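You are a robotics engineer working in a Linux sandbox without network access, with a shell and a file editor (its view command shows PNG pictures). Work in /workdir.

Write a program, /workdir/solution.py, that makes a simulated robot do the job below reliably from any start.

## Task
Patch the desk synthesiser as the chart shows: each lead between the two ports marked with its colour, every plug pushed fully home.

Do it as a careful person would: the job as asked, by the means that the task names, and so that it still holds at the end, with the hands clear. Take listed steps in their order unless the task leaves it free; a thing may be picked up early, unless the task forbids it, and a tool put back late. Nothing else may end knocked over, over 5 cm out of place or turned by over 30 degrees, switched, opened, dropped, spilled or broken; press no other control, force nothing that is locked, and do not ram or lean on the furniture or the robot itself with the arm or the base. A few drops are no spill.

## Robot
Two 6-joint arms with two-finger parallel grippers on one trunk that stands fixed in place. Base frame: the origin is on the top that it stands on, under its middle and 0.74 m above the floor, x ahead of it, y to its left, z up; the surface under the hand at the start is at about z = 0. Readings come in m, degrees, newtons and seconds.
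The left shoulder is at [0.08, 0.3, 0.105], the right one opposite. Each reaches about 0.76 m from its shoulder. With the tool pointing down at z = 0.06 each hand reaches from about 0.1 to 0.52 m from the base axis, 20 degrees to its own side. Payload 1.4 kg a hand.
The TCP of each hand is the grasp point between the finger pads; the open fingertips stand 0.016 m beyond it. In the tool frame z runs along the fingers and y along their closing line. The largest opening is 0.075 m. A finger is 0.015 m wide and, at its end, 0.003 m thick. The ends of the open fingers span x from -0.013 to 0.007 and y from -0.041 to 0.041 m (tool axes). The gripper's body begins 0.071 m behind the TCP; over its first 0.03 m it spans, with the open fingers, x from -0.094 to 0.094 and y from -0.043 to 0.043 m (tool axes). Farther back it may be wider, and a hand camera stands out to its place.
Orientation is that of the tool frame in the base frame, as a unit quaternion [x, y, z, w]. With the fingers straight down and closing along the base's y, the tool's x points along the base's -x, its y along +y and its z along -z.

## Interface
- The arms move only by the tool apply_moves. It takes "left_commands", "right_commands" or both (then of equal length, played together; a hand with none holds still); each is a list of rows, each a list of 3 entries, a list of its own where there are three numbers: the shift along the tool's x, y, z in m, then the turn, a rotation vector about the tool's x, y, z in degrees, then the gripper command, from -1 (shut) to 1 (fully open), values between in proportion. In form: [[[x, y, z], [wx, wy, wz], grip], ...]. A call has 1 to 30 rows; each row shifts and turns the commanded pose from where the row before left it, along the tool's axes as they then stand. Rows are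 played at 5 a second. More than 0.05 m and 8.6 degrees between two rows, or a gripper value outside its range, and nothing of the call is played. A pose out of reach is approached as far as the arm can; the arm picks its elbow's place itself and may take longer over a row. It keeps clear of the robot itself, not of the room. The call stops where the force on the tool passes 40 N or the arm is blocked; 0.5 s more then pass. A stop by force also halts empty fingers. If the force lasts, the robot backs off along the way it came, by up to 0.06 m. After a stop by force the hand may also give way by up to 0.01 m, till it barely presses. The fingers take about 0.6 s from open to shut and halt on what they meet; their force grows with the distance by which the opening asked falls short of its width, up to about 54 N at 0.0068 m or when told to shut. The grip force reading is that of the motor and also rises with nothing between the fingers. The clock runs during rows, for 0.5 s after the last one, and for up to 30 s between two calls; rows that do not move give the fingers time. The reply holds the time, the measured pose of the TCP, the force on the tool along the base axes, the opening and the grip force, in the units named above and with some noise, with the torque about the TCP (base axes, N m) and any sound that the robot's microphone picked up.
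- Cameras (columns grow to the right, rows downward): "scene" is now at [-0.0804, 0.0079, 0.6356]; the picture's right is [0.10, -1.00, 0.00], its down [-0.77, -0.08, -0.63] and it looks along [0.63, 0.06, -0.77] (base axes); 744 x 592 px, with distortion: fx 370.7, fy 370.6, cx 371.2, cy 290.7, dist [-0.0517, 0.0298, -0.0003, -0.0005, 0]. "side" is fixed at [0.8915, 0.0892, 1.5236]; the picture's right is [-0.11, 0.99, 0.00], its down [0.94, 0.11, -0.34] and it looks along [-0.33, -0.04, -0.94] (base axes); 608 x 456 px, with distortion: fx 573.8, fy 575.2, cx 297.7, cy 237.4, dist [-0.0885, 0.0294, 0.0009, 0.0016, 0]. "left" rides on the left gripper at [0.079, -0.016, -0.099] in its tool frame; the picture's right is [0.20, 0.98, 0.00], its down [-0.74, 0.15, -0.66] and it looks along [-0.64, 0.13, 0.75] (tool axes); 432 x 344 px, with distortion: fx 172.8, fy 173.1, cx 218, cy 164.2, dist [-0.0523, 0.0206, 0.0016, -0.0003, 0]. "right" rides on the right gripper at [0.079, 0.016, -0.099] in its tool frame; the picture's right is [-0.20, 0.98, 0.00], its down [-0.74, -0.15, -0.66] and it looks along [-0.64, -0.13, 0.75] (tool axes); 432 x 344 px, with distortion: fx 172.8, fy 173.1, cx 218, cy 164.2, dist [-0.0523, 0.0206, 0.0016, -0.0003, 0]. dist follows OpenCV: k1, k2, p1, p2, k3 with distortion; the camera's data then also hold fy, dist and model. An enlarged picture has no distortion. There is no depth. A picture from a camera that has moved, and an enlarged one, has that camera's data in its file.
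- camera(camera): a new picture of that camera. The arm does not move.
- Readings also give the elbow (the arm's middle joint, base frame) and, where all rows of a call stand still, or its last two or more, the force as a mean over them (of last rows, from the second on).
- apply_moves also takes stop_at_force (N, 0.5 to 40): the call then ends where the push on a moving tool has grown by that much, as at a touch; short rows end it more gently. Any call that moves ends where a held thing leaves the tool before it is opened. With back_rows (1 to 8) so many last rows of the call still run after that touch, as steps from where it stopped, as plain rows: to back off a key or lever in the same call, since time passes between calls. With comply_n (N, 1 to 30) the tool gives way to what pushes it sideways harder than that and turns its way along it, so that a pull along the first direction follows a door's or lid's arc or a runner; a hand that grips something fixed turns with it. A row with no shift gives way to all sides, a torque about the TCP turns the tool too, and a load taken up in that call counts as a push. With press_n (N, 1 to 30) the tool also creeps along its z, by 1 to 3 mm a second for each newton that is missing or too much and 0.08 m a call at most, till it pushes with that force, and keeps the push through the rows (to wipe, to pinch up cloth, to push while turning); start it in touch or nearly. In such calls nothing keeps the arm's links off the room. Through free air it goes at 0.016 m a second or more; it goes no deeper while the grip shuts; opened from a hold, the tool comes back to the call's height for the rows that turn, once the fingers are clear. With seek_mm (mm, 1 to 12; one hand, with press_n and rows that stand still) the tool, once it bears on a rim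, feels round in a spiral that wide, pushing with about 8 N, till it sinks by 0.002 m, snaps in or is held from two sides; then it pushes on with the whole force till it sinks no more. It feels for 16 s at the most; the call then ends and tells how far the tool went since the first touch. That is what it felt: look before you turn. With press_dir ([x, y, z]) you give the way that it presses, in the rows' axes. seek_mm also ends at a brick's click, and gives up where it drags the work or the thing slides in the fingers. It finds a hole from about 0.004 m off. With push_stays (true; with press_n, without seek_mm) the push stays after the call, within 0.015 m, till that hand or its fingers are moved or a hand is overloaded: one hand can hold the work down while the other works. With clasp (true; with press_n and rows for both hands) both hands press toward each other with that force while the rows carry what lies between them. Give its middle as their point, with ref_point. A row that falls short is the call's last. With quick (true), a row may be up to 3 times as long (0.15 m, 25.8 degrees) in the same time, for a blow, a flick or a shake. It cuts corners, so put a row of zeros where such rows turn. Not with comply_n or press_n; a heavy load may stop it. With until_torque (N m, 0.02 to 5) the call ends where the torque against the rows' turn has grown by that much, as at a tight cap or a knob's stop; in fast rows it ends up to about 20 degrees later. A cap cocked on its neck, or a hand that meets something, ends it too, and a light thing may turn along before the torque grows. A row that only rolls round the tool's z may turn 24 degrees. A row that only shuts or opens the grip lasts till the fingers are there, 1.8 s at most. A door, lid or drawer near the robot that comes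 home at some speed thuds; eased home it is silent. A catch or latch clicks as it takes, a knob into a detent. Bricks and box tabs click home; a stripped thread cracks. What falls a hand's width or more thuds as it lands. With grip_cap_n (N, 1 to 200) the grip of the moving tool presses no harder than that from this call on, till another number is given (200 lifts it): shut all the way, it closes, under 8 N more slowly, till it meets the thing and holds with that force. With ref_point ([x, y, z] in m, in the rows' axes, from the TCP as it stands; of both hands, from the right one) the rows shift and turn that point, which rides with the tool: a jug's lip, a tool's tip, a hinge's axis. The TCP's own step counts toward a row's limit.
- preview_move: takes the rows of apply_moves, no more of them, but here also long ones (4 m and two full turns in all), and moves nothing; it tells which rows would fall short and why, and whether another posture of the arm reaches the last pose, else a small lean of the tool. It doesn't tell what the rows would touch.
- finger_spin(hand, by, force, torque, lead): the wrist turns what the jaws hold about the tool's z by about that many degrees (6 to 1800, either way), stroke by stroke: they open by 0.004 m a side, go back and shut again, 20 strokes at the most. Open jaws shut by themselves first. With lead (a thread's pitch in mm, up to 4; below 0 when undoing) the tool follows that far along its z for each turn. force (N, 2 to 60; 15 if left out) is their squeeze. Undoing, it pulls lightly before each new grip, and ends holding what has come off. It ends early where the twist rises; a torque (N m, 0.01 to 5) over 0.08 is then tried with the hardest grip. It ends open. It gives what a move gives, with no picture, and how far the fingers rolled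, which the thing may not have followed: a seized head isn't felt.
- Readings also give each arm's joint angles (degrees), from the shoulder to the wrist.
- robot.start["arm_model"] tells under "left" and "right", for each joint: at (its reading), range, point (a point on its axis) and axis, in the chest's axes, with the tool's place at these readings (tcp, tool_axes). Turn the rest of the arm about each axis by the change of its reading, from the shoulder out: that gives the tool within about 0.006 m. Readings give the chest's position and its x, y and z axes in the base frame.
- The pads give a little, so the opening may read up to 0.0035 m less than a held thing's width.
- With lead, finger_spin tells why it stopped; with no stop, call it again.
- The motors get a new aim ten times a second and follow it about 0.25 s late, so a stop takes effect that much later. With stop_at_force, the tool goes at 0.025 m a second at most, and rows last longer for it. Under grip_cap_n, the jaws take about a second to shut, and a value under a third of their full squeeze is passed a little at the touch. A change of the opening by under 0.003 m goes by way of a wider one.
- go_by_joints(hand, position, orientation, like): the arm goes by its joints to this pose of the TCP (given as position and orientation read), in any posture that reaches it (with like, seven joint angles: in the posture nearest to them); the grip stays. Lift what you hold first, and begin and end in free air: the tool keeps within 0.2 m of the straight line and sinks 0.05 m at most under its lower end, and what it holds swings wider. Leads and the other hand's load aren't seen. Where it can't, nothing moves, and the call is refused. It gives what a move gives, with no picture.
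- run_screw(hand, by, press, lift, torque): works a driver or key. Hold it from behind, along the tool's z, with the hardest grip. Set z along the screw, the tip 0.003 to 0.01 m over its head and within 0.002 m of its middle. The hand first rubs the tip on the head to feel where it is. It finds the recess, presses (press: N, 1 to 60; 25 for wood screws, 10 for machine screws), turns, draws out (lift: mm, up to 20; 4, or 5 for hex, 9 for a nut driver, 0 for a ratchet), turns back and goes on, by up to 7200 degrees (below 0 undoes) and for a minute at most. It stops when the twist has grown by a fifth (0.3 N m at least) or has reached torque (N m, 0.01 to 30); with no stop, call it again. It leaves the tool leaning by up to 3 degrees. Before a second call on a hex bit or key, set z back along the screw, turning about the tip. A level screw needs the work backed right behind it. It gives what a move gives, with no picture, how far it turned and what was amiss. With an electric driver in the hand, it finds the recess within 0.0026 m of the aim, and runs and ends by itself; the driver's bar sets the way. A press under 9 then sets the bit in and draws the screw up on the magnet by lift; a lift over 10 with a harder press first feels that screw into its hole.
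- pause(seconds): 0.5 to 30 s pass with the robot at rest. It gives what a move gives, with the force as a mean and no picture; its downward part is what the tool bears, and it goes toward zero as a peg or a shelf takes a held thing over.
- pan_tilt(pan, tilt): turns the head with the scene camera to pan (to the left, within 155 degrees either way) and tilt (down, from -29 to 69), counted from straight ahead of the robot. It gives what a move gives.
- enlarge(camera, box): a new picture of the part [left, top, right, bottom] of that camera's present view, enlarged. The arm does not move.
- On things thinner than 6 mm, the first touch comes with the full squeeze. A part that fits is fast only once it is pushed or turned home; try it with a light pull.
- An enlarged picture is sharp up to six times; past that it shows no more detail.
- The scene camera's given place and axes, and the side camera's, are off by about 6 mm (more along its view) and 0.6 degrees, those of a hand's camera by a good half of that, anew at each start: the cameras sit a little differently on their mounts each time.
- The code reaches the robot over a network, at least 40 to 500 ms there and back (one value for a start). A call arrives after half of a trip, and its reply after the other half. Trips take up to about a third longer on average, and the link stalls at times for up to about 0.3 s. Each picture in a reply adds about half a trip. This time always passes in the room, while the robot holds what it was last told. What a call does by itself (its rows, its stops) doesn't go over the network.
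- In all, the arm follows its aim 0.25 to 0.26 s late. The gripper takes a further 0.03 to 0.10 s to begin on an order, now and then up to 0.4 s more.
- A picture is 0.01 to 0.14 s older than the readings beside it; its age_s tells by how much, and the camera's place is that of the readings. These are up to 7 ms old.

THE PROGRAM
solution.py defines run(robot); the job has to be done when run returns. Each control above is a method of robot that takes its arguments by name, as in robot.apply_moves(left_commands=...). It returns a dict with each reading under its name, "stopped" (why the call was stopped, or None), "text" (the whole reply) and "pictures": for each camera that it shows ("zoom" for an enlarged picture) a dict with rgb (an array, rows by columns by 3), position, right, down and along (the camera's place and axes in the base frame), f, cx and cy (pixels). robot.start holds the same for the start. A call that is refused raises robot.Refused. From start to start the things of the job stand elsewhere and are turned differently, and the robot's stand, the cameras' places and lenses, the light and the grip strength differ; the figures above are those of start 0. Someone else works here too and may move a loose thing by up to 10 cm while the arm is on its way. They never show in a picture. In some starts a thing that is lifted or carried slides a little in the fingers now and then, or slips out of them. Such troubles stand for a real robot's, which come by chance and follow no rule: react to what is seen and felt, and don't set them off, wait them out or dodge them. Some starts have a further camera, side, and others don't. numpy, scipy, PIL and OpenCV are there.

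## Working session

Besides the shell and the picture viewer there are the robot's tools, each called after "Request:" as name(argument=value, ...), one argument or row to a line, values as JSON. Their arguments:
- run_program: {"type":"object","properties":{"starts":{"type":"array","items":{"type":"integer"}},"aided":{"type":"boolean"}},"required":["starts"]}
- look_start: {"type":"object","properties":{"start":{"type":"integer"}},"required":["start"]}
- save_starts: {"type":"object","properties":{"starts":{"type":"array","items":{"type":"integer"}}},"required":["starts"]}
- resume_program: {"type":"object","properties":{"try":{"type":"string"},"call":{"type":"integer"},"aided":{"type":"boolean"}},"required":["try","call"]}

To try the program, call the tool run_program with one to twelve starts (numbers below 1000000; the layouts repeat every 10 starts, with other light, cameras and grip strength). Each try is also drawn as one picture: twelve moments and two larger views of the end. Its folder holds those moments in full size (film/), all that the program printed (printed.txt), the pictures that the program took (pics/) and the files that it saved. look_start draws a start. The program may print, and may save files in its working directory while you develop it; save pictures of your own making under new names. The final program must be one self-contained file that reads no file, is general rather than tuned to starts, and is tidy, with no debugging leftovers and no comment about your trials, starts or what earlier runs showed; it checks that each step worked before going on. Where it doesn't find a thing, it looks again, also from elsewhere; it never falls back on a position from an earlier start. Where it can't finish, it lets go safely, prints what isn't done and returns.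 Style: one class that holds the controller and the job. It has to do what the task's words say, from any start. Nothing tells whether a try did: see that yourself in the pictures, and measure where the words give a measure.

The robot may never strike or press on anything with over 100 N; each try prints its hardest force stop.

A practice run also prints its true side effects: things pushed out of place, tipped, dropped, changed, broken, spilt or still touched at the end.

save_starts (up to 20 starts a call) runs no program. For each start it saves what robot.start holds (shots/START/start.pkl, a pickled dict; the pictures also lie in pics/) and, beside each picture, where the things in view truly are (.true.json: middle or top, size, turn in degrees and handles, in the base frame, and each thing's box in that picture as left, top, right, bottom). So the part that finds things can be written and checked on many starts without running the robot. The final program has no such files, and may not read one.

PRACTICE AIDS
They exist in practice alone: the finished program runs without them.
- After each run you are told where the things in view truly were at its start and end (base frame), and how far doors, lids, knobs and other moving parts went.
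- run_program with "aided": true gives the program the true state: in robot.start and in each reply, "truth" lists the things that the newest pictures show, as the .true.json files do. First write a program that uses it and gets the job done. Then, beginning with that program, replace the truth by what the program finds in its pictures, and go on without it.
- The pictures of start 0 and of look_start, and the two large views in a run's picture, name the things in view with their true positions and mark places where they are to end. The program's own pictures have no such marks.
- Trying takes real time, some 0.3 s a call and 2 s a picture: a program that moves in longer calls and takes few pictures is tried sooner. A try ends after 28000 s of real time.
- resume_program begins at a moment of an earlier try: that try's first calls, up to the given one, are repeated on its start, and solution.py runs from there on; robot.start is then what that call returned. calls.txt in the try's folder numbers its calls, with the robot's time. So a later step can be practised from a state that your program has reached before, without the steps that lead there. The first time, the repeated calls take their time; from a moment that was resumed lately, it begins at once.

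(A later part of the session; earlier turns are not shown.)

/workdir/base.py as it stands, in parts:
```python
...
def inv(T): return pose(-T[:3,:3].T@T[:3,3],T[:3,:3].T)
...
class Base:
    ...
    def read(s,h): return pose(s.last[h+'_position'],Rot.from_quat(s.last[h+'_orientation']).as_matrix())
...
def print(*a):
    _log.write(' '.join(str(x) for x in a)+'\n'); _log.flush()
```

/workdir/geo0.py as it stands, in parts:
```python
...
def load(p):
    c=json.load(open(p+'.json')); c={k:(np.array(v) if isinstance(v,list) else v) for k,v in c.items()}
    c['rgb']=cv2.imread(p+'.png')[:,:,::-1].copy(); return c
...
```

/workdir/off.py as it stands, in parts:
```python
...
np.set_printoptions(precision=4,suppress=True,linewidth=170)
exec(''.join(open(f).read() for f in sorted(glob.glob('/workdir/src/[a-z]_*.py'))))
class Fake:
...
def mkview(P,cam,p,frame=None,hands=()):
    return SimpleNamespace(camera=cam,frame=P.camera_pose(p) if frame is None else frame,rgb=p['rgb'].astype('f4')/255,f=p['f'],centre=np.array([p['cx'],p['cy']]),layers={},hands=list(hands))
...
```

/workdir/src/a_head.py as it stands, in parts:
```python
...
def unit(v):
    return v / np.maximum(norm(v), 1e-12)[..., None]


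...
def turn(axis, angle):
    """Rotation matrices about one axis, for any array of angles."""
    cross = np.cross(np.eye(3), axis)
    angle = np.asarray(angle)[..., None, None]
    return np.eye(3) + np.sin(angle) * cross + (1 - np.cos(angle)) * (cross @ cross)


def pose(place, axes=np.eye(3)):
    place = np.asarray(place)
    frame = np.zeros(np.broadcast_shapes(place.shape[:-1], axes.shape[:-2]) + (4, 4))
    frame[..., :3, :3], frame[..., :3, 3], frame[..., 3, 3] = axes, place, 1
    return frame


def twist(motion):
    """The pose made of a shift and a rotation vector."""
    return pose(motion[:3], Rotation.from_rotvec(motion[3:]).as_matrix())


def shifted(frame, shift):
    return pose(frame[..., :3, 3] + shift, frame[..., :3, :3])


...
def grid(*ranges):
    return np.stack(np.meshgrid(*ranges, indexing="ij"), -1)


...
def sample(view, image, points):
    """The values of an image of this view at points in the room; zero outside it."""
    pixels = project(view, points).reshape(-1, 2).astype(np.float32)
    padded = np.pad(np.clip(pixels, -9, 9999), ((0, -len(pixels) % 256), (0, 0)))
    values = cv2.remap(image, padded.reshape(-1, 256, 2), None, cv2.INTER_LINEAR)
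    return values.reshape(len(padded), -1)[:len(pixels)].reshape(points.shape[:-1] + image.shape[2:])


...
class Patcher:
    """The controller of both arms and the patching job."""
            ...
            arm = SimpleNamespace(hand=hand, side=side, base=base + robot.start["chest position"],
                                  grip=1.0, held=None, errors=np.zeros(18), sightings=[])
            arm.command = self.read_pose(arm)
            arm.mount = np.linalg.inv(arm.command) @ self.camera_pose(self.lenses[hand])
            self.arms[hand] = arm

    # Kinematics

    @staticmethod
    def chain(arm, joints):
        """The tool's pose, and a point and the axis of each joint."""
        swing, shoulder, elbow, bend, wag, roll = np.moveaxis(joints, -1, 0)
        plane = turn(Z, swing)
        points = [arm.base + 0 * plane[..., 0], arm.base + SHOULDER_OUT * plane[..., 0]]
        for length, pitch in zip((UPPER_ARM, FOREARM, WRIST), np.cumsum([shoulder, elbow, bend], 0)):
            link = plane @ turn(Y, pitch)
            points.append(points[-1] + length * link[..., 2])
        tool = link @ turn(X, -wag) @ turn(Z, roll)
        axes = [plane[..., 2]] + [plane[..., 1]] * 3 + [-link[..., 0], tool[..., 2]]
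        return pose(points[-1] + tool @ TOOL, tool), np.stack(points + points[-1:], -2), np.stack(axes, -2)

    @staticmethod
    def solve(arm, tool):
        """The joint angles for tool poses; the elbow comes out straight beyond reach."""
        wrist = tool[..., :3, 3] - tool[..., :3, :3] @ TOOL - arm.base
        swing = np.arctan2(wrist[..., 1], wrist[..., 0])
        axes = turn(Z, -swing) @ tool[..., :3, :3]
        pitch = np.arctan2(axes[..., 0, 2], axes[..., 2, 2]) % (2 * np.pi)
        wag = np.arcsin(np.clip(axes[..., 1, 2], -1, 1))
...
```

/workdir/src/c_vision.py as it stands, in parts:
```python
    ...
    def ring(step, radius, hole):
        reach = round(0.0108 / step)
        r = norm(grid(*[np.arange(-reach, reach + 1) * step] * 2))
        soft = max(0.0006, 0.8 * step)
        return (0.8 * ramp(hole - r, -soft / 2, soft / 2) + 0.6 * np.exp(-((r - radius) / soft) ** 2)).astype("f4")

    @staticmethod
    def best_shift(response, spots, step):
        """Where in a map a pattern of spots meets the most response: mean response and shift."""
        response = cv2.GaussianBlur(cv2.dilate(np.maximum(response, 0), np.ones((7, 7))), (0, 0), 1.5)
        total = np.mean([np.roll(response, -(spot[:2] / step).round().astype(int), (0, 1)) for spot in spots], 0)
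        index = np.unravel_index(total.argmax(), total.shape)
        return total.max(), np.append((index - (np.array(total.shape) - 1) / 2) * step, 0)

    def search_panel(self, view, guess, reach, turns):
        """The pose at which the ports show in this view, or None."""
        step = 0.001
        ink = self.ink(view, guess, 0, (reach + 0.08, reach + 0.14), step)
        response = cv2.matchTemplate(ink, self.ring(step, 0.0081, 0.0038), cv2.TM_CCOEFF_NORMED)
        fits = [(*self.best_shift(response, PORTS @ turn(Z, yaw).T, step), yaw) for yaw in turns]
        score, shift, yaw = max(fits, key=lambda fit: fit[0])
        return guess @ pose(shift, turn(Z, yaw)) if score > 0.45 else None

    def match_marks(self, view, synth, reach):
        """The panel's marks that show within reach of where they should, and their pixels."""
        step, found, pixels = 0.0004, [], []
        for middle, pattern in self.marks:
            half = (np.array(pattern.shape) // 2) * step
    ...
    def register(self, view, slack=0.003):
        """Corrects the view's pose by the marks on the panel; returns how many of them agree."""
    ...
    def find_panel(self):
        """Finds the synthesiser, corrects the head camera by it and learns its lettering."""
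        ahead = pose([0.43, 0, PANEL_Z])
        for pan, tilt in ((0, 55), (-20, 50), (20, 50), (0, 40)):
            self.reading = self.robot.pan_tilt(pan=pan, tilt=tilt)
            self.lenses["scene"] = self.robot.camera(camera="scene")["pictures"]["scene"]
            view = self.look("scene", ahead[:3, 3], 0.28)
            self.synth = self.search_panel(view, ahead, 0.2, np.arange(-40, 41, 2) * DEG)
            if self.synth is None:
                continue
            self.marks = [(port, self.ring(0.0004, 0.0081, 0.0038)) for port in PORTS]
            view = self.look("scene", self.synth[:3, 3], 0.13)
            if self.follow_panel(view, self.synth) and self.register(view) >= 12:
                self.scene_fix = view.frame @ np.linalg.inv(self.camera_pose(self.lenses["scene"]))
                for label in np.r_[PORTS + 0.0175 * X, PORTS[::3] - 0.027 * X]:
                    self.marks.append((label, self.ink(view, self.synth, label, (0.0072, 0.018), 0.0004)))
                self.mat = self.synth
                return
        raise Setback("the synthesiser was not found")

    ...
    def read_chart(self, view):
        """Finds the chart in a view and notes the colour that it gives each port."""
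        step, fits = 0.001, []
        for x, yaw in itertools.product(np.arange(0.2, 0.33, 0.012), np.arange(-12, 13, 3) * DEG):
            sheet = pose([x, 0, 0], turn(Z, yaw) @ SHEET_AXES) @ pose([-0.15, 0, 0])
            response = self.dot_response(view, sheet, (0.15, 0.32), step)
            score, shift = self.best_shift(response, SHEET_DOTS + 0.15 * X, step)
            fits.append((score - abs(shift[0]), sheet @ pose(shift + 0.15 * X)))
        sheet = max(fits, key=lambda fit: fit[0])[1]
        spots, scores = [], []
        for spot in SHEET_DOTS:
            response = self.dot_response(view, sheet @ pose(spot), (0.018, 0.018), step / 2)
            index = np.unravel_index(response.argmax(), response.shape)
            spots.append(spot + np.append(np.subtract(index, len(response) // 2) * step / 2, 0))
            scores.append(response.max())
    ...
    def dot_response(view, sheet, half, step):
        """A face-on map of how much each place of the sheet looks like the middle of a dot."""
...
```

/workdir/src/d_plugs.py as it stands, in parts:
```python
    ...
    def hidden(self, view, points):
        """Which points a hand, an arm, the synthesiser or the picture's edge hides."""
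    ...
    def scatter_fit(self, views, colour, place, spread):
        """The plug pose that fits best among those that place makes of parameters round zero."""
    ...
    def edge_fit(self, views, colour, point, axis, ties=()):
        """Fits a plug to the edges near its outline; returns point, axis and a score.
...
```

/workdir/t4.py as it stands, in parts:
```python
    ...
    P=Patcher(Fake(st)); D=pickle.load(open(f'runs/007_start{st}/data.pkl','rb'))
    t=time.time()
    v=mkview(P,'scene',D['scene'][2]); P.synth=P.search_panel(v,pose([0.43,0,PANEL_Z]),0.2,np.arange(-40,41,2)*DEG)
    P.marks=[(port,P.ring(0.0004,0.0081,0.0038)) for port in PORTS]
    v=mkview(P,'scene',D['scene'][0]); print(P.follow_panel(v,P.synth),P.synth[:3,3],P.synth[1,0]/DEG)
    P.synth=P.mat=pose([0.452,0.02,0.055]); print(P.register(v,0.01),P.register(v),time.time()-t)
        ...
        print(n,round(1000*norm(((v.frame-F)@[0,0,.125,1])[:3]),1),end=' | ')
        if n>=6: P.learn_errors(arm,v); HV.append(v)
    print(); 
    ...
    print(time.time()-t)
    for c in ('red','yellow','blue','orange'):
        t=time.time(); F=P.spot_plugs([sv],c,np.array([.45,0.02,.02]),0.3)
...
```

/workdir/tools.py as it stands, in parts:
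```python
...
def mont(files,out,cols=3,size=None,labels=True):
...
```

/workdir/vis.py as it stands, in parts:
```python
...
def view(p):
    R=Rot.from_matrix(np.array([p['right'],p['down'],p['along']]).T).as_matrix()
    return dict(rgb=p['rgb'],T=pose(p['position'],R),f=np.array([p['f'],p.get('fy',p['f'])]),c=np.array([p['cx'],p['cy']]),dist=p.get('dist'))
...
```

View /workdir/tmp/m.png

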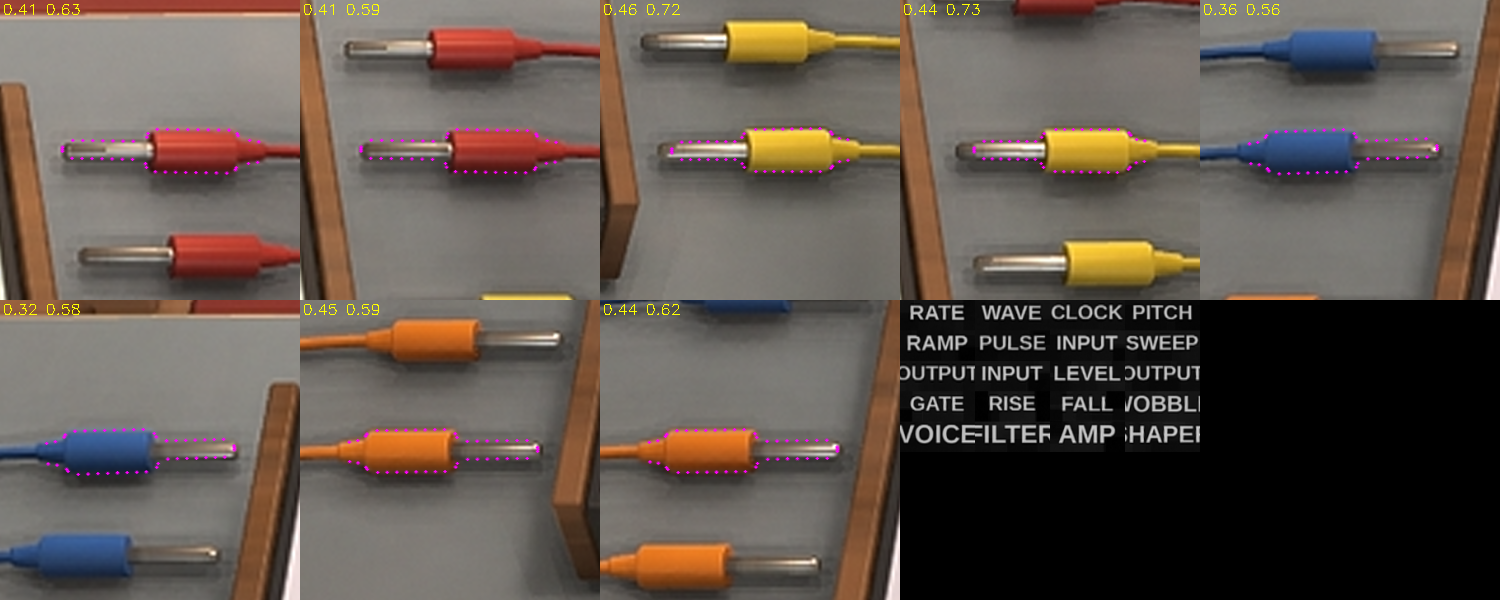

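```bash
cd /workdir && cat > ed.py <<'E'
import re,glob
def rep(old,new,n=1):
    hits=[f for f in sorted(glob.glob('/workdir/src/[a-z]_*.py')) if old in open(f).read()]
    assert hits,('missing',old[:70])
    assert n==0 or sum(open(f).read().count(old) for f in hits)==n,('count',old[:70])
    for f in hits:
        s=open(f).read(); open(f,'w').write(s.replace(old,new))
def meth(name,new):
    """replace a whole method"""
    for f in sorted(glob.glob('/workdir/src/[a-z]_*.py')):
        s=open(f).read()
        m=re.search(r'(    @staticmethod\n)?    def '+name+r'\(.*?(?=^    (def|@|#) ?|^def |\Z)',s,re.S|re.M)
        if m and (m.start()==0 or s[m.start()-1]=='\n'):
            open(f,'w').write(s[:m.start()]+(new.strip('\n')+'\n\n' if new.strip() else '')+s[m.end():]); return
    raise Exception('no '+name)
E
python3 - <<'E'
from ed import *
meth('best_shift','''
    @staticmethod
    def best_shift(responses, spots, step):
        """Where a pattern of spots meets the most response, each in its map: mean and shift."""
        total = sum(np.roll(response, -(spot[:2] / step).round().astype(int), (0, 1))
                    for response, spot in zip(responses, spots)) / len(spots)
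        index = np.unravel_index(total.argmax(), total.shape)
        return total.max(), np.append((index - (np.array(total.shape) - 1) / 2) * step, 0)

    @staticmethod
    def widened(response):
        return cv2.GaussianBlur(cv2.dilate(np.maximum(response, 0) ** 2, np.ones((7, 7))), (0, 0), 1.5)
''')
meth('search_panel','''
    def search_panel(self, view, guess, reach, turns):
        """The pose near the guess at which the panel's marks show best in this view."""
        ink, responses = self.ink(view, guess, 0, (reach + 0.09, reach + 0.14), 0.0008), []
        for _, pattern in self.marks:
            pattern = cv2.GaussianBlur(pattern, (3, 3), 0)[::2, ::2]
            padded = np.pad(ink, [(size // 2, (size - 1) // 2) for size in pattern.shape])
            responses.append(self.widened(cv2.matchTemplate(padded, pattern, cv2.TM_CCOEFF_NORMED)))
        spots = np.array([middle for middle, _ in self.marks])
        fits = [(*self.best_shift(responses, spots @ turn(Z, yaw).T, 0.0008), yaw) for yaw in turns]
        _, shift, yaw = max(fits, key=lambda fit: fit[0])
        return guess @ pose(shift, turn(Z, yaw))
''')
rep('''            self.synth = self.search_panel(view, ahead, 0.2, np.arange(-40, 41, 2) * DEG)
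            if self.synth is None:
                continue
            self.marks = [(port, self.ring(0.0004, 0.0081, 0.0038)) for port in PORTS]
''','''            self.marks = [(port, self.ring(0.0004, 0.0081, 0.0038)) for port in PORTS]
            self.synth = self.search_panel(view, ahead, 0.2, np.arange(-40, 41, 2) * DEG)
''')
rep('''            response = self.dot_response(view, sheet, (0.15, 0.32), step)
            score, shift = self.best_shift(response, SHEET''','''            response = self.widened(self.dot_response(view, sheet, (0.15, 0.32), step))
            score, shift = self.best_shift(itertools.repeat(response), SHEET''')
s=open('t4.py').read()
s=s.replace("    P.marks=[(port,P.ring(0.0004,0.0081,0.0038)) for port in PORTS]\n","").replace("    t=time.time()\n    v=mk","    t=time.time()\n    P.marks=[(port,P.ring(0.0004,0.0081,0.0038)) for port in PORTS]\n    v=mk")
s=s.replace("for c in ('red','yellow','blue','orange')","for c in ()")
open('t4.py','w').write(s)
E
python3 t4.py
```

```text
True [0.4465 0.0068 0.055 ] 0.2072270280516452
15 15 0.9033517837524414
21 3.4 | 31 2.9 | 23 1.4 | 31 1.8 | 31 0.3 | 26 1.7 | 24 2.4 | 30 0.7 | 26 1.0 | 32 0.3 | 24 2.0 | 30 0.6 | 24 1.1 | 30 1.1 | 27 0.6 | 25 2.0 | 19 1.2 | 23 0.9 | 27 0.8 | 24 1.5 | 25 1.1 | 21 0.6 | 22 6.1 | 30 2.4 | 28 6.4 | 30 1.4 | 25 3.2 | 27 1.4 | 20 2.2 | 21 1.0 | 21 1.2 | 26 1.1 | 23 1.4 | 15 2.2 | 24 1.7 | 28 1.5 | 23 1.2 | 27 1.0 | 26 1.1 | 27 1.4 | 29 0.9 | 23 1.5 | 34 0.4 | 20 1.6 | 
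[ 0.3 -1.8  1.1  0.9 -1.3 -0.5  2.3 -0.3  3.4] [ 7.4  2.3 -2.4 -1.8 -2.3  4.2] [-0.18  0.07  0.13]
[-0.9 -1.2  0.9  1.7  2.5 -0.1  1.5 -1.5  0.9] [ 8.3 -0.8 -3.7 -0.9 -1.  -1.1] [ 0.18 -0.24 -0.17]
11.013485431671143
True [0.4552 0.0177 0.055 ] 0.36236739525780465
15 15 0.7996678352355957
18 6.5 | 27 10.5 | 20 0.9 | 31 3.0 | 31 0.7 | 25 2.2 | 20 2.6 | 28 0.8 | 26 1.2 | 30 0.5 | 23 2.0 | 28 0.7 | 24 0.9 | 30 1.0 | 27 0.5 | 22 1.9 | 18 1.4 | 23 0.8 | 25 0.5 | 25 1.6 | 23 1.2 | 21 0.8 | 24 5.1 | 29 1.7 | 0 0.0 | 29 11.9 | 26 4.0 | 27 0.8 | 22 2.3 | 24 1.0 | 21 0.5 | 27 1.7 | 24 0.6 | 18 2.0 | 24 1.5 | 29 1.2 | 26 1.4 | 26 0.7 | 25 0.8 | 29 1.8 | 28 1.2 | 25 1.4 | 33 1.1 | 21 1.1 | 
[ 0.1 -1.   0.6  2.4  0.1 -1.4  1.4 -0.   3.4] [12.3  1.7 -3.1  4.2 -0.3 -5.8] [-0.22  0.25  0.01]
[ 0.1 -1.8  1.4 -1.  -0.2 -0.2  2.3 -1.6  0.7] [-0.   1.1 -2.2 -0.4  0.3  7.5] [-0.12 -0.04 -0.01]
9.879934072494507
True [0.4477 0.0144 0.055 ] -0.33596901997773854
15 15 0.9298341274261475
17 7.5 | 26 5.7 | 24 1.7 | 26 1.0 | 30 0.1 | 25 1.4 | 19 3.5 | 26 0.3 | 21 1.3 | 31 0.3 | 22 2.1 | 26 0.9 | 22 1.0 | 30 1.3 | 25 0.6 | 20 1.2 | 17 1.4 | 20 1.1 | 22 0.9 | 24 1.5 | 24 0.6 | 18 0.5 | 22 7.2 | 29 1.3 | 28 1.4 | 30 0.6 | 27 2.3 | 28 1.6 | 19 2.4 | 23 1.6 | 24 1.6 | 27 1.6 | 24 1.4 | 16 3.0 | 24 1.2 | 30 1.6 | 26 1.5 | 26 0.6 | 26 0.7 | 27 1.8 | 29 0.8 | 21 1.4 | 34 1.2 | 20 1.8 | 
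[-0.3 -1.4  0.7  2.5  2.2  0.1  2.2 -0.7  4.3] [12.7 -4.1 -3.3 -1.4 -0.9 -2.3] [-0.15 -0.12 -0.02]
[ 0.1 -1.1  0.2  1.2 -0.9  2.8  1.6  0.   1.4] [ 5.2  0.5 -3.4  2.2  4.1 -2.6] [-0.12  0.06  0.01]
11.866851329803467
```

```bash
cd /workdir && sed -i 's/P.learn_errors(arm,v); HV.append(v)/P.learn_errors(arm,v); v.m=m; v.given=P.camera_pose(p); HV.append(v)/' t4.py && python3 t4.py >/dev/null && cat > t5.py <<'E'
from off import *
def grav(P,arm,q):
    T,Pt,A=P.chain(arm,q)
    ms=[(1,1.4,(Pt[:,1]+Pt[:,2])/2),(2,1.0,(Pt[:,2]+Pt[:,3])/2),(3,0.47,(Pt[:,3]+Pt[:,4])/2),(4,0.4,Pt[:,5]),(5,0.7,(T@[-0.035,0,-0.09,1])[:,:3])]
    return np.stack([sum(dot(A[:,j],np.cross(c-Pt[:,j],[0,0,-9.8*m])) for k,m,c in ms if k>=j) for j in range(6)],-1)
groups=dict(off=[3*DEG]*6,mount=[.003]*3+[.4*DEG]*3,sag=[0.3*DEG]*3+[0.8*DEG]*3,bl=[.2*DEG]*6,gb=[.2*DEG]*6,base=[.004]*3,tilt=[.3*DEG]*2,gain=[0.01]*6,cyc=[.3*DEG]*12,cyc2=[.3*DEG]*12,link=[0.002]*3)
probes = np.array([[0, 0, 0.04, 1], [0.06, 0, 0.16, 1], [-0.06, 0, 0.16, 1], [0, -0.08, 0.16, 1]]).T
S=[]
for st in (2,3,7):
    P=Patcher(Fake(st)); _,HV=pickle.load(open(f'tmp/hv{st}.pkl','rb'))
    for h in HANDS:
        arm=P.arms[h];V=[v for v in HV if v.camera==h]
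        R=np.array([v.m[2] for v in V]);q=P.solve(arm,R);qc=P.solve(arm,np.array([v.m[1] for v in V]))
        S.append((arm,q,qc,grav(P,arm,q),np.array([v.frame for v in V]),np.linalg.inv(R)@np.array([v.given for v in V])))
def run(names,perM=False,show=False):
    out=[]
    for arm,q,qc,g,F,M in S:
        sig=np.concatenate([groups[n] for n in names]); ix=np.cumsum([len(groups[n]) for n in names])[:-1]
        def res(x):
            d={n:np.zeros(len(v)) for n,v in groups.items()}; d.update(zip(names,np.split(x*sig,ix)))
            qq=q+d['off']+d['sag']*g+d['bl']*np.tanh((qc-q)/(.05*DEG))+d['gb']*np.tanh(g/.03)+d['gain']*(q-q.mean(0))+d['cyc'][:6]*np.sin(q)+d['cyc'][6:]*np.cos(q)+d['cyc2'][:6]*np.sin(2*q)+d['cyc2'][6:]*np.cos(2*q)
            T,Pt,A=P.chain(arm,qq); T=shifted(T,d['link']@unit(np.diff(Pt[:,1:5],axis=1)))
            T=pose(arm.base)@twist(np.r_[d['base'],d['tilt'],0])@pose(-arm.base)@T@(M if perM else arm.mount)@twist(d['mount'])
            return ((T-F)@probes)[:,:3]*1000
        r=least_squares(lambda x:np.r_[res(x).ravel()/0.5,x],np.zeros(len(sig)),max_nfev=8)
        J=r.jac;H=np.linalg.inv(J.T@J);loo=[]
        for i in range(len(q)):
            Ji=J[12*i:12*i+12];loo.append(np.linalg.solve(np.eye(12)-Ji@H@Ji.T,r.fun[12*i:12*i+12])*0.5)
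        out.append(np.sqrt(np.mean(np.square(loo))))
        if show: print('   ',{n:(v*(1000 if n in('base','link','mount','gain') else 1/DEG)).round(2).tolist() for n,v in zip(names,np.split(r.x*sig,ix))})
    print(names,perM,np.round(out,2))
b=['off','mount']
run(b);run(b,True);run(b+['sag'])
for n in ('bl','gb','base','tilt','gain','cyc','cyc2','link'): run(b+['sag',n])
for n in ('gb','base','tilt','gain','cyc','cyc2','link'): run(b+['sag','bl',n])
run(b+['sag','bl','gb'],True);run(b+['sag','bl','gb'],False,True)
E
python3 t5.py
```

```text
['off', 'mount'] False [1.01 0.87 1.46 0.77 1.7  0.83]
['off', 'mount'] True [0.99 1.   1.53 0.86 1.76 0.8 ]
['off', 'mount', 'sag'] False [0.99 0.77 1.19 0.7  1.44 0.76]
['off', 'mount', 'sag', 'bl'] False [0.71 0.64 0.92 0.35 1.11 0.36]
['off', 'mount', 'sag', 'gb'] False [0.99 0.76 1.2  0.7  1.44 0.76]
['off', 'mount', 'sag', 'base'] False [0.81 0.65 0.74 0.7  0.85 0.71]
['off', 'mount', 'sag', 'tilt'] False [0.98 0.75 1.16 0.68 1.4  0.73]
['off', 'mount', 'sag', 'gain'] False [0.87 0.72 0.88 0.71 0.94 0.73]
['off', 'mount', 'sag', 'cyc'] False [0.88 0.72 0.86 0.71 0.94 0.74]
['off', 'mount', 'sag', 'cyc2'] False [0.94 0.74 0.9  0.74 0.94 0.79]
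['off', 'mount', 'sag', 'link'] False [1.   0.76 1.14 0.69 1.32 0.76]
['off', 'mount', 'sag', 'bl', 'gb'] False [0.72 0.64 0.92 0.35 1.11 0.36]
['off', 'mount', 'sag', 'bl', 'base'] False [0.55 0.57 0.43 0.27 0.58 0.35]
['off', 'mount', 'sag', 'bl', 'tilt'] False [0.69 0.64 0.89 0.31 1.08 0.31]
['off', 'mount', 'sag', 'bl', 'gain'] False [0.68 0.66 0.77 0.31 0.87 0.37]
['off', 'mount', 'sag', 'bl', 'cyc'] False [0.69 0.64 0.73 0.33 0.84 0.37]
['off', 'mount', 'sag', 'bl', 'cyc2'] False [0.73 0.67 0.74 0.33 0.83 0.39]
['off', 'mount', 'sag', 'bl', 'link'] False [0.71 0.64 0.78 0.32 0.89 0.37]
['off', 'mount', 'sag', 'bl', 'gb'] True [0.74 0.7  0.95 0.41 1.14 0.37]
    {'off': [0.76, 0.61, -1.73, 0.95, -0.99, -0.07], 'mount': [-1.84, -1.46, 3.39, -2.0, 1.11, 2.49], 'sag': [-0.0, 0.0, 0.26, 0.03, -1.33, -0.04], 'bl': [-0.18, -0.08, -0.05, -0.02, -0.02, -0.04], 'gb': [-0.0, 0.0, -0.01, 0.0, -0.0, -0.03]}
    {'off': [-1.31, 1.58, -1.64, 1.65, 2.45, -0.63], 'mount': [-0.59, -1.76, -1.01, 2.08, -5.45, -4.61], 'sag': [-0.0, -0.04, 0.07, 0.36, -0.29, -0.06], 'bl': [-0.13, -0.04, 0.0, -0.02, 0.08, 0.06], 'gb': [0.0, 0.01, -0.01, 0.03, -0.19, -0.17]}
    {'off': [0.62, 2.9, -4.48, 2.4, 0.43, -1.0], 'mount': [3.73, 1.14, -6.78, -2.73, 5.12, 0.97], 'sag': [-0.0, -0.11, 0.49, -0.12, -1.98, 0.08], 'bl': [-0.17, -0.05, 0.01, 0.04, -0.06, 0.12], 'gb': [0.0, 0.01, -0.02, 0.01, 0.0, 0.17]}
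    {'off': [0.17, -1.4, 1.68, -1.19, -0.04, -0.13], 'mount': [-0.49, -0.65, 8.21, -2.67, -1.29, -0.45], 'sag': [0.0, 0.06, -0.11, 0.24, 1.32, 0.05], 'bl': [-0.14, -0.0, 0.01, 0.01, -0.04, 0.01], 'gb': [-0.0, -0.01, 0.01, -0.0, -0.07, 0.09]}
    {'off': [-0.3, 2.94, -5.88, 2.25, 2.74, -0.19], 'mount': [-2.28, -0.45, -1.57, -2.61, -0.44, 1.64], 'sag': [0.0, -0.1, 0.66, 0.26, -2.48, 0.01], 'bl': [-0.21, -0.03, 0.02, 0.02, -0.24, 0.02], 'gb': [-0.0, 0.01, -0.03, 0.01, 0.01, 0.15]}
    {'off': [-0.09, 0.76, -1.24, 0.97, -0.69, 2.51], 'mount': [2.34, 3.08, -2.09, -3.54, 0.23, -0.79], 'sag': [-0.0, -0.01, 0.09, 0.47, 0.45, -0.03], 'bl': [-0.15, -0.03, 0.01, 0.03, -0.04, 0.04], 'gb': [-0.0, 0.0, -0.01, -0.0, 0.04, -0.07]}
['off', 'mount', 'sag', 'bl', 'gb'] False [0.72 0.64 0.92 0.35 1.11 0.36]
```

```bash
cd /workdir && cat > t6.py <<'E'
from off import *
ims=[]
P=Patcher(Fake(2)); P.marks,HV=pickle.load(open(f'tmp/hv2.pkl','rb')); P.synth=P.mat=pose([0.452,0.02,0.055])
def load(f,cam):
    j=json.load(open(f.replace('.png','.json'))); j['rgb']=cv2.imread(f)[...,::-1]; return mkview(P,cam,j)
def rect(v,p,a):
    ray=unit(v.frame[:3,3]-p); s=unit(np.cross(a,ray))
    g=grid(np.arange(-100,101)*1e-4,np.arange(-450,351)*1e-4)
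    im=(sample(v,v.rgb,p+g[...,:1]*s+g[...,1:]*a)[...,::-1]*255).astype('u1').copy()
    for t in (0,-28,-38,30): im[::4,450+t*10]=(255,0,255)
    for r in (7,-7): im[100+r*10,170:450:4]=(255,0,255)
    for r in (3,-3): im[100+r*10,450:750:4]=(255,0,255)
    cv2.putText(im,'%.0f'%(np.arcsin(ray@a)/DEG),(0,14),0,.5,(0,255,255))
    return im
for c,p,a in (('yellow',[0.422,-0.188,0.016],Y),('blue',[0.494,0.228,0.016],-Y),('red',[0.494,-0.188,0.016],Y),('orange',[0.422,0.228,0.016],-Y)):
    p=np.array(p); V=[v for v in HV if P.hidden(v,p+np.outer([-.03,0,.03],a)).sum()==0]
    if V:
        f=P.edge_fit(V,c,p,a); print(c,len(V),f); ims+=[rect(v,f.point,f.axis) for v in V[:1]]
print(json.load(open('runs/006_start2/pics/013_zoom.json')))
a=load('runs/006_start2/pics/013_zoom.png','right');b=load('runs/006_start2/pics/015_zoom.png','scene');c=load('runs/006_start2/pics/005_zoom.png','scene')
d=mkview(P,'scene',pickle.load(open(f'runs/007_start2/data.pkl','rb'))['scene'][0]); P.register(d,.01);P.register(d); b.frame=c.frame=d.frame
print(P.register(a,.01),P.register(a),P.register(b))
f=SimpleNamespace(point=np.array([0.452,0.018,0.089]),axis=-Z)
st=P.scatter_fit([a,b],'yellow',lambda t:(f.point+t[:,:3],unit(-Z+t[:,3:])),np.array([.003]*3+[.05]*3))
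f=P.edge_fit([a,b],'yellow',*st);print(f)
ims+=[rect(a,f.point,f.axis),rect(b,f.point,f.axis),rect(c,np.array([0.374,-0.188,0.016]),Y)]
tools.mont(ims,'tmp/m.png',2,(801,201))
E
python3 t6.py
```

```text
yellow 3 namespace(point=array([ 0.423 , -0.1904,  0.0111]), axis=array([ 0.0109,  0.999 , -0.0431]), body=np.float64(0.27154422941662015), shaft=np.float64(0.4711777930166207), score=np.float64(0.33851527649092045))
blue 3 namespace(point=array([0.4949, 0.2289, 0.016 ]), axis=array([-0.0233, -0.9962,  0.0845]), body=np.float64(0.29737454368954613), shaft=np.float64(0.6261396595076019), score=np.float64(0.40054448671719534))
red 3 namespace(point=array([ 0.4945, -0.1883,  0.0166]), axis=array([-0.0157,  0.9993,  0.0329]), body=np.float64(0.42873618716285344), shaft=np.float64(0.6684426700367647), score=np.float64(0.5120822836401687))
orange 2 namespace(point=array([0.4228, 0.2285, 0.0187]), axis=array([-0.0068, -0.981 ,  0.1937]), body=np.float64(0.21457569939749582), shaft=np.float64(0.40452051162719727), score=np.float64(0.2765187221152218))
{'position': [0.4502, -0.1091, 0.1238], 'right': [-0.9073, 0.3839, 0.1716], 'down': [0.1545, -0.0752, 0.9852], 'along': [0.3911, 0.9203, 0.009], 'f': 444.2, 'cx': 210.3, 'cy': 302.2, 'age_s': 0.025}
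0 0 6
namespace(point=array([0.4595, 0.0214, 0.088 ]), axis=array([-0.2265,  0.0194, -0.9738]), body=np.float64(0.030191570520401), shaft=np.float64(0.4490831319023581), score=np.float64(0.08889188588679343))
```

View /workdir/tmp/m.png

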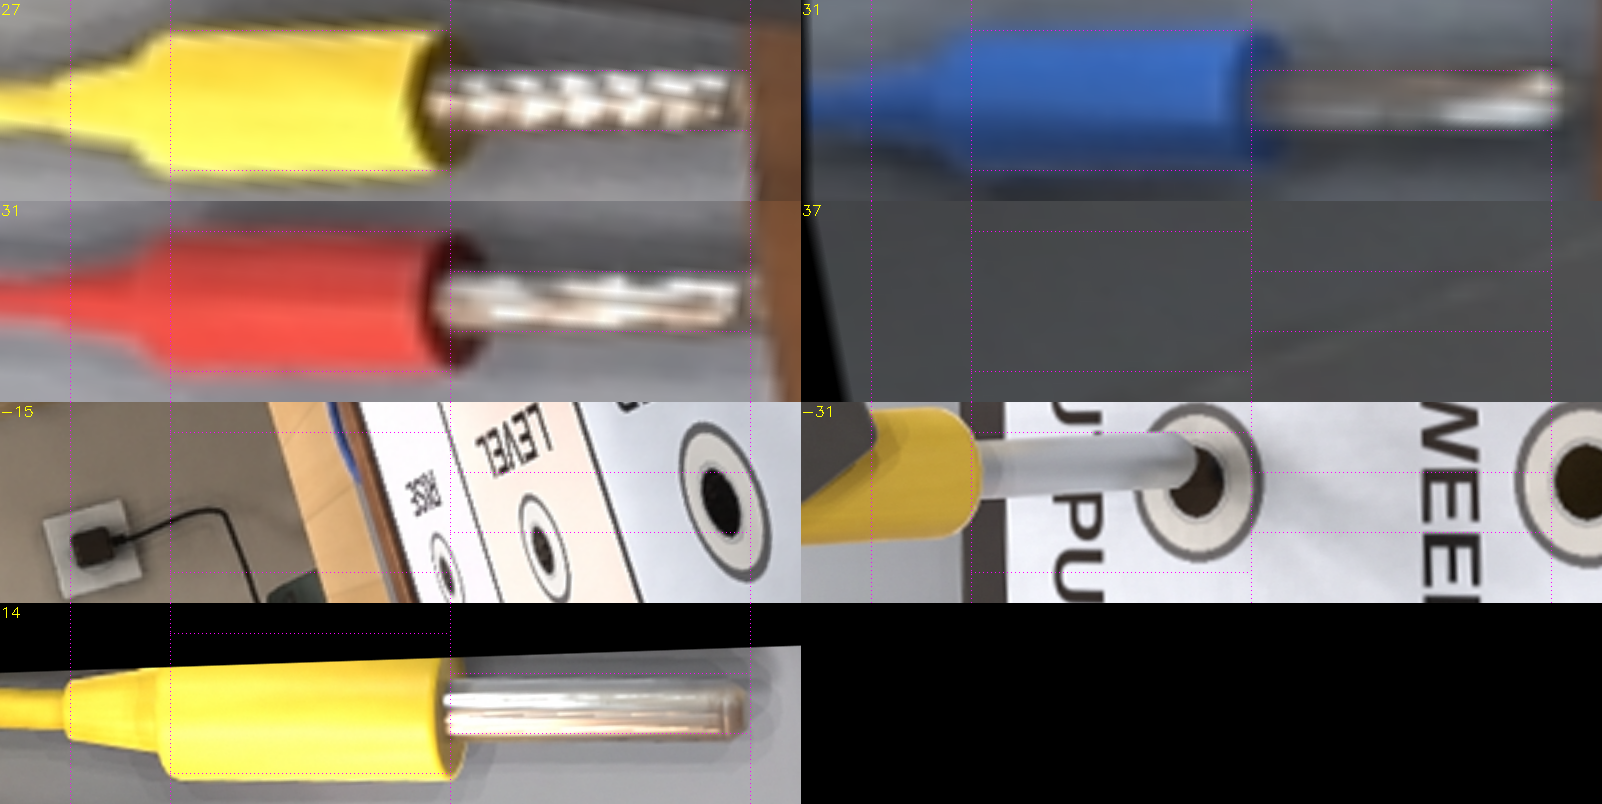

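```bash
cd /workdir && python3 - <<'E'
s=open('t6.py').read()
s=s.replace("0.452,0.018,0.089","0.5,0.018,0.089").replace("    if V:","    if 0:")
s=s.replace("print(P.register(a,.01)","a.frame=P.synth@np.linalg.inv(P.search_panel(a,P.synth,0.05,np.arange(-8,9,2)*DEG))@a.frame\nprint(P.register(a,.01)")
open('t6.py','w').write(s)
E
python3 t6.py
```

```text
{'position': [0.4502, -0.1091, 0.1238], 'right': [-0.9073, 0.3839, 0.1716], 'down': [0.1545, -0.0752, 0.9852], 'along': [0.3911, 0.9203, 0.009], 'f': 444.2, 'cx': 210.3, 'cy': 302.2, 'age_s': 0.025}
11 11 6
namespace(point=array([0.5009, 0.0182, 0.0872]), axis=array([-0.0687, -0.0214, -0.9974]), body=np.float64(0.5307841477570711), shaft=np.float64(0.7629502240349265), score=np.float64(0.6136902850318932))
```

View /workdir/tmp/m.png

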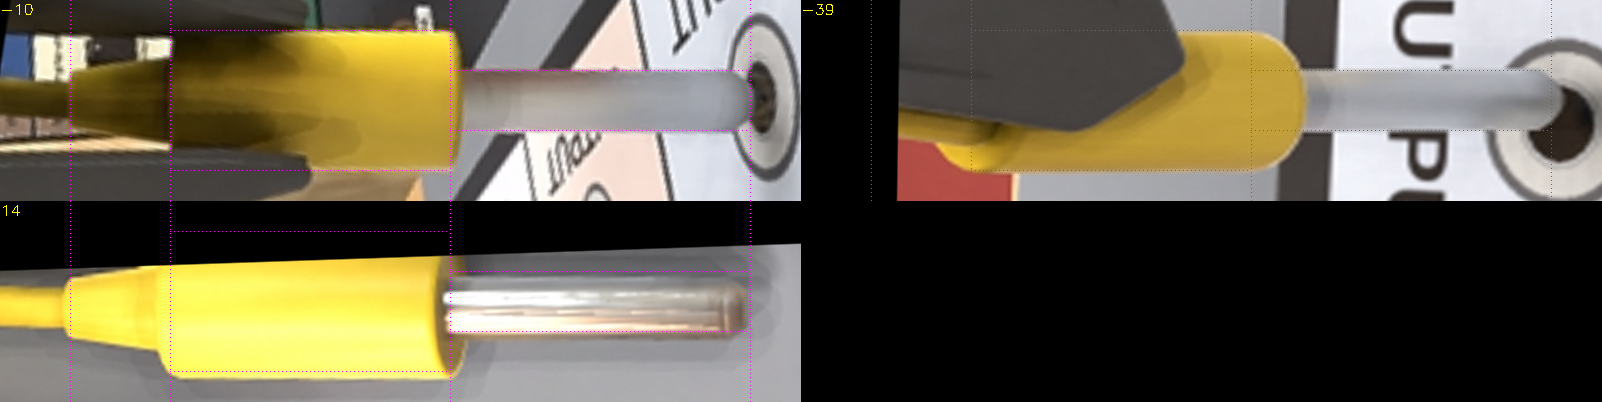

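```bash
cd /workdir && python3 - <<'E'
from off import *
for st in (2,3,7):
    P=Patcher(Fake(st)); D=pickle.load(open(f'runs/007_start{st}/data.pkl','rb'))['moves']
    for h in HANDS:
        arm=P.arms[h]; M=[m for m in D if m[0]==h]
        q=P.solve(arm,np.array([m[2] for m in M]));qc=P.solve(arm,np.array([m[1] for m in M]))
        T,Pt,A=P.chain(arm,q); F=np.array([m[4] for m in M]);Mo=np.array([m[5] for m in M])
        tau=-dot(A,np.cross(T[:,None,:3,3]-Pt,F[:,None])+Mo[:,None])
        o=[np.polyfit(tau[:,j],(qc-q)[:,j],1) for j in range(6)]
        print(st,h,[round(1/x[0],1).item() for x in o],[round(x[1]/DEG,2).item() for x in o],[round(np.corrcoef(tau[:,j],(qc-q)[:,j])[0,1],2).item() for j in range(6)],tau.std(0).round(2))
E
grep dn runs/006_start0/log.txt | cut -c1-190
```

```text
2 left [1794.6, -1742.0, 542.0, 642.7, 146.2, 117.3] [-0.09, -0.11, -0.11, -0.0, -0.03, -0.17] [0.08, -0.04, 0.31, 0.23, 0.12, 0.21] [0.47 0.64 1.31 0.98 0.12 0.16]
2 right [944.6, -429.8, 285.8, -1005.4, 87.3, 106.5] [0.13, 0.03, -0.42, 0.03, 0.05, 0.14] [0.17, -0.14, 0.59, -0.18, 0.27, 0.33] [0.56 0.67 1.4  1.07 0.15 0.17]
3 left [889.0, -765.1, 336.7, -4393.4, 279.3, 110.1] [0.08, 0.05, -0.29, 0.09, -0.09, 0.01] [0.17, -0.1, 0.51, -0.04, 0.09, 0.31] [0.58 0.75 1.45 1.08 0.14 0.19]
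3 right [1053.2, 2976.0, 432.4, 5862.8, 714.0, 174.7] [-0.03, 0.04, -0.45, 0.29, 0.12, -0.06] [0.13, 0.02, 0.36, 0.03, 0.03, 0.18] [0.47 0.75 1.38 1.02 0.11 0.15]
7 left [424.1, -592.1, 248.8, -553.1, 171.9, 120.7] [0.12, -0.0, -0.12, 0.01, -0.11, -0.03] [0.32, -0.11, 0.5, -0.23, 0.12, 0.24] [0.54 0.67 1.34 0.99 0.14 0.16]
7 right [2417.5, -325.6, 277.9, -777.0, 209.0, 166.4] [-0.01, 0.08, -0.62, 0.36, 0.11, 0.06] [0.06, -0.2, 0.5, -0.21, 0.12, 0.16] [0.57 0.69 1.41 1.06 0.16 0.15]
22.0 dn right p [0.5006 0.0097 0.116 ] err [-1.4  0.7 -4. ] [-0.6  0.9 -0.3] F [0.9, 1.1, 0.5] w 0.0128 53.8 q [ 25.9  31.1  80.2  24.6  51.  -32. ]  
23.1 dn right p [0.5019 0.0094 0.1134] err [-0.1  0.4 -1.6] [-0.5  0.5 -0.4] F [3.2, 2.1, 1.8] w 0.0128 53.8 q [ 25.8  31.1  80.9  23.4  51.  -32.1]  
24.5 dn right p [0.5026 0.0105 0.1133] err [0.6 1.5 3.3] [ 0.2  0.1 -0. ] F [4.4, 1.6, 2.3] w 0.0128 53.9 q [ 25.7  31.1  81.5  22.2  50.4 -32.1]  
25.7 dn right p [0.5036 0.0117 0.113 ] err [1.6 2.7 8. ] [ 0.5 -0.4  0.1] F [3.7, 1.5, 3.2] w 0.0128 54.7 q [ 25.7  31.1  81.9  21.2  50.2 -32.1]  
26.8 dn right p [0.5039 0.0123 0.1125] err [ 1.9  3.3 12.5] [ 1.2 -0.8  0.3] F [1.3, 0.3, 3.7] w 0.0128 53.0 q [ 25.6  30.9  82.8  19.8  49.7 -32.1]  
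28.0 dn right p [0.5036 0.0132 0.1122] err [ 1.6  4.2 17.2] [ 1.6 -1.2  0.4] F [1.7, 0.5, 5.1] w 0.0128 54.4 q [ 25.6  30.8  83.4  18.8  49.5 -32. ]  
29.2 dn right p [0.5045 0.0136 0.1117] err [ 2.5  4.6 21.7] [ 2.  -1.4  0.6] F [3.6, 1.4, 5.3] w 0.0128 53.8 q [ 25.6  30.8  83.8  17.8  49.2 -31.9]  
30.3 dn right p [0.5042 0.0147 0.1115] err [ 2.2  5.7 26.5] [ 2.6 -1.8  0.9] F [2.2, -0.3, 7.0] w 0.0128 53.9 q [ 25.6  30.7  84.5  16.7  48.7 -31.8]  
31.5 dn right p [0.5055 0.0162 0.1108] err [ 3.5  7.2 30.8] [ 3.1 -2.5  1. ] F [1.3, -0.8, 7.8] w 0.0128 53.6 q [ 25.5  30.7  85.2  15.   48.4 -31.8]  
```

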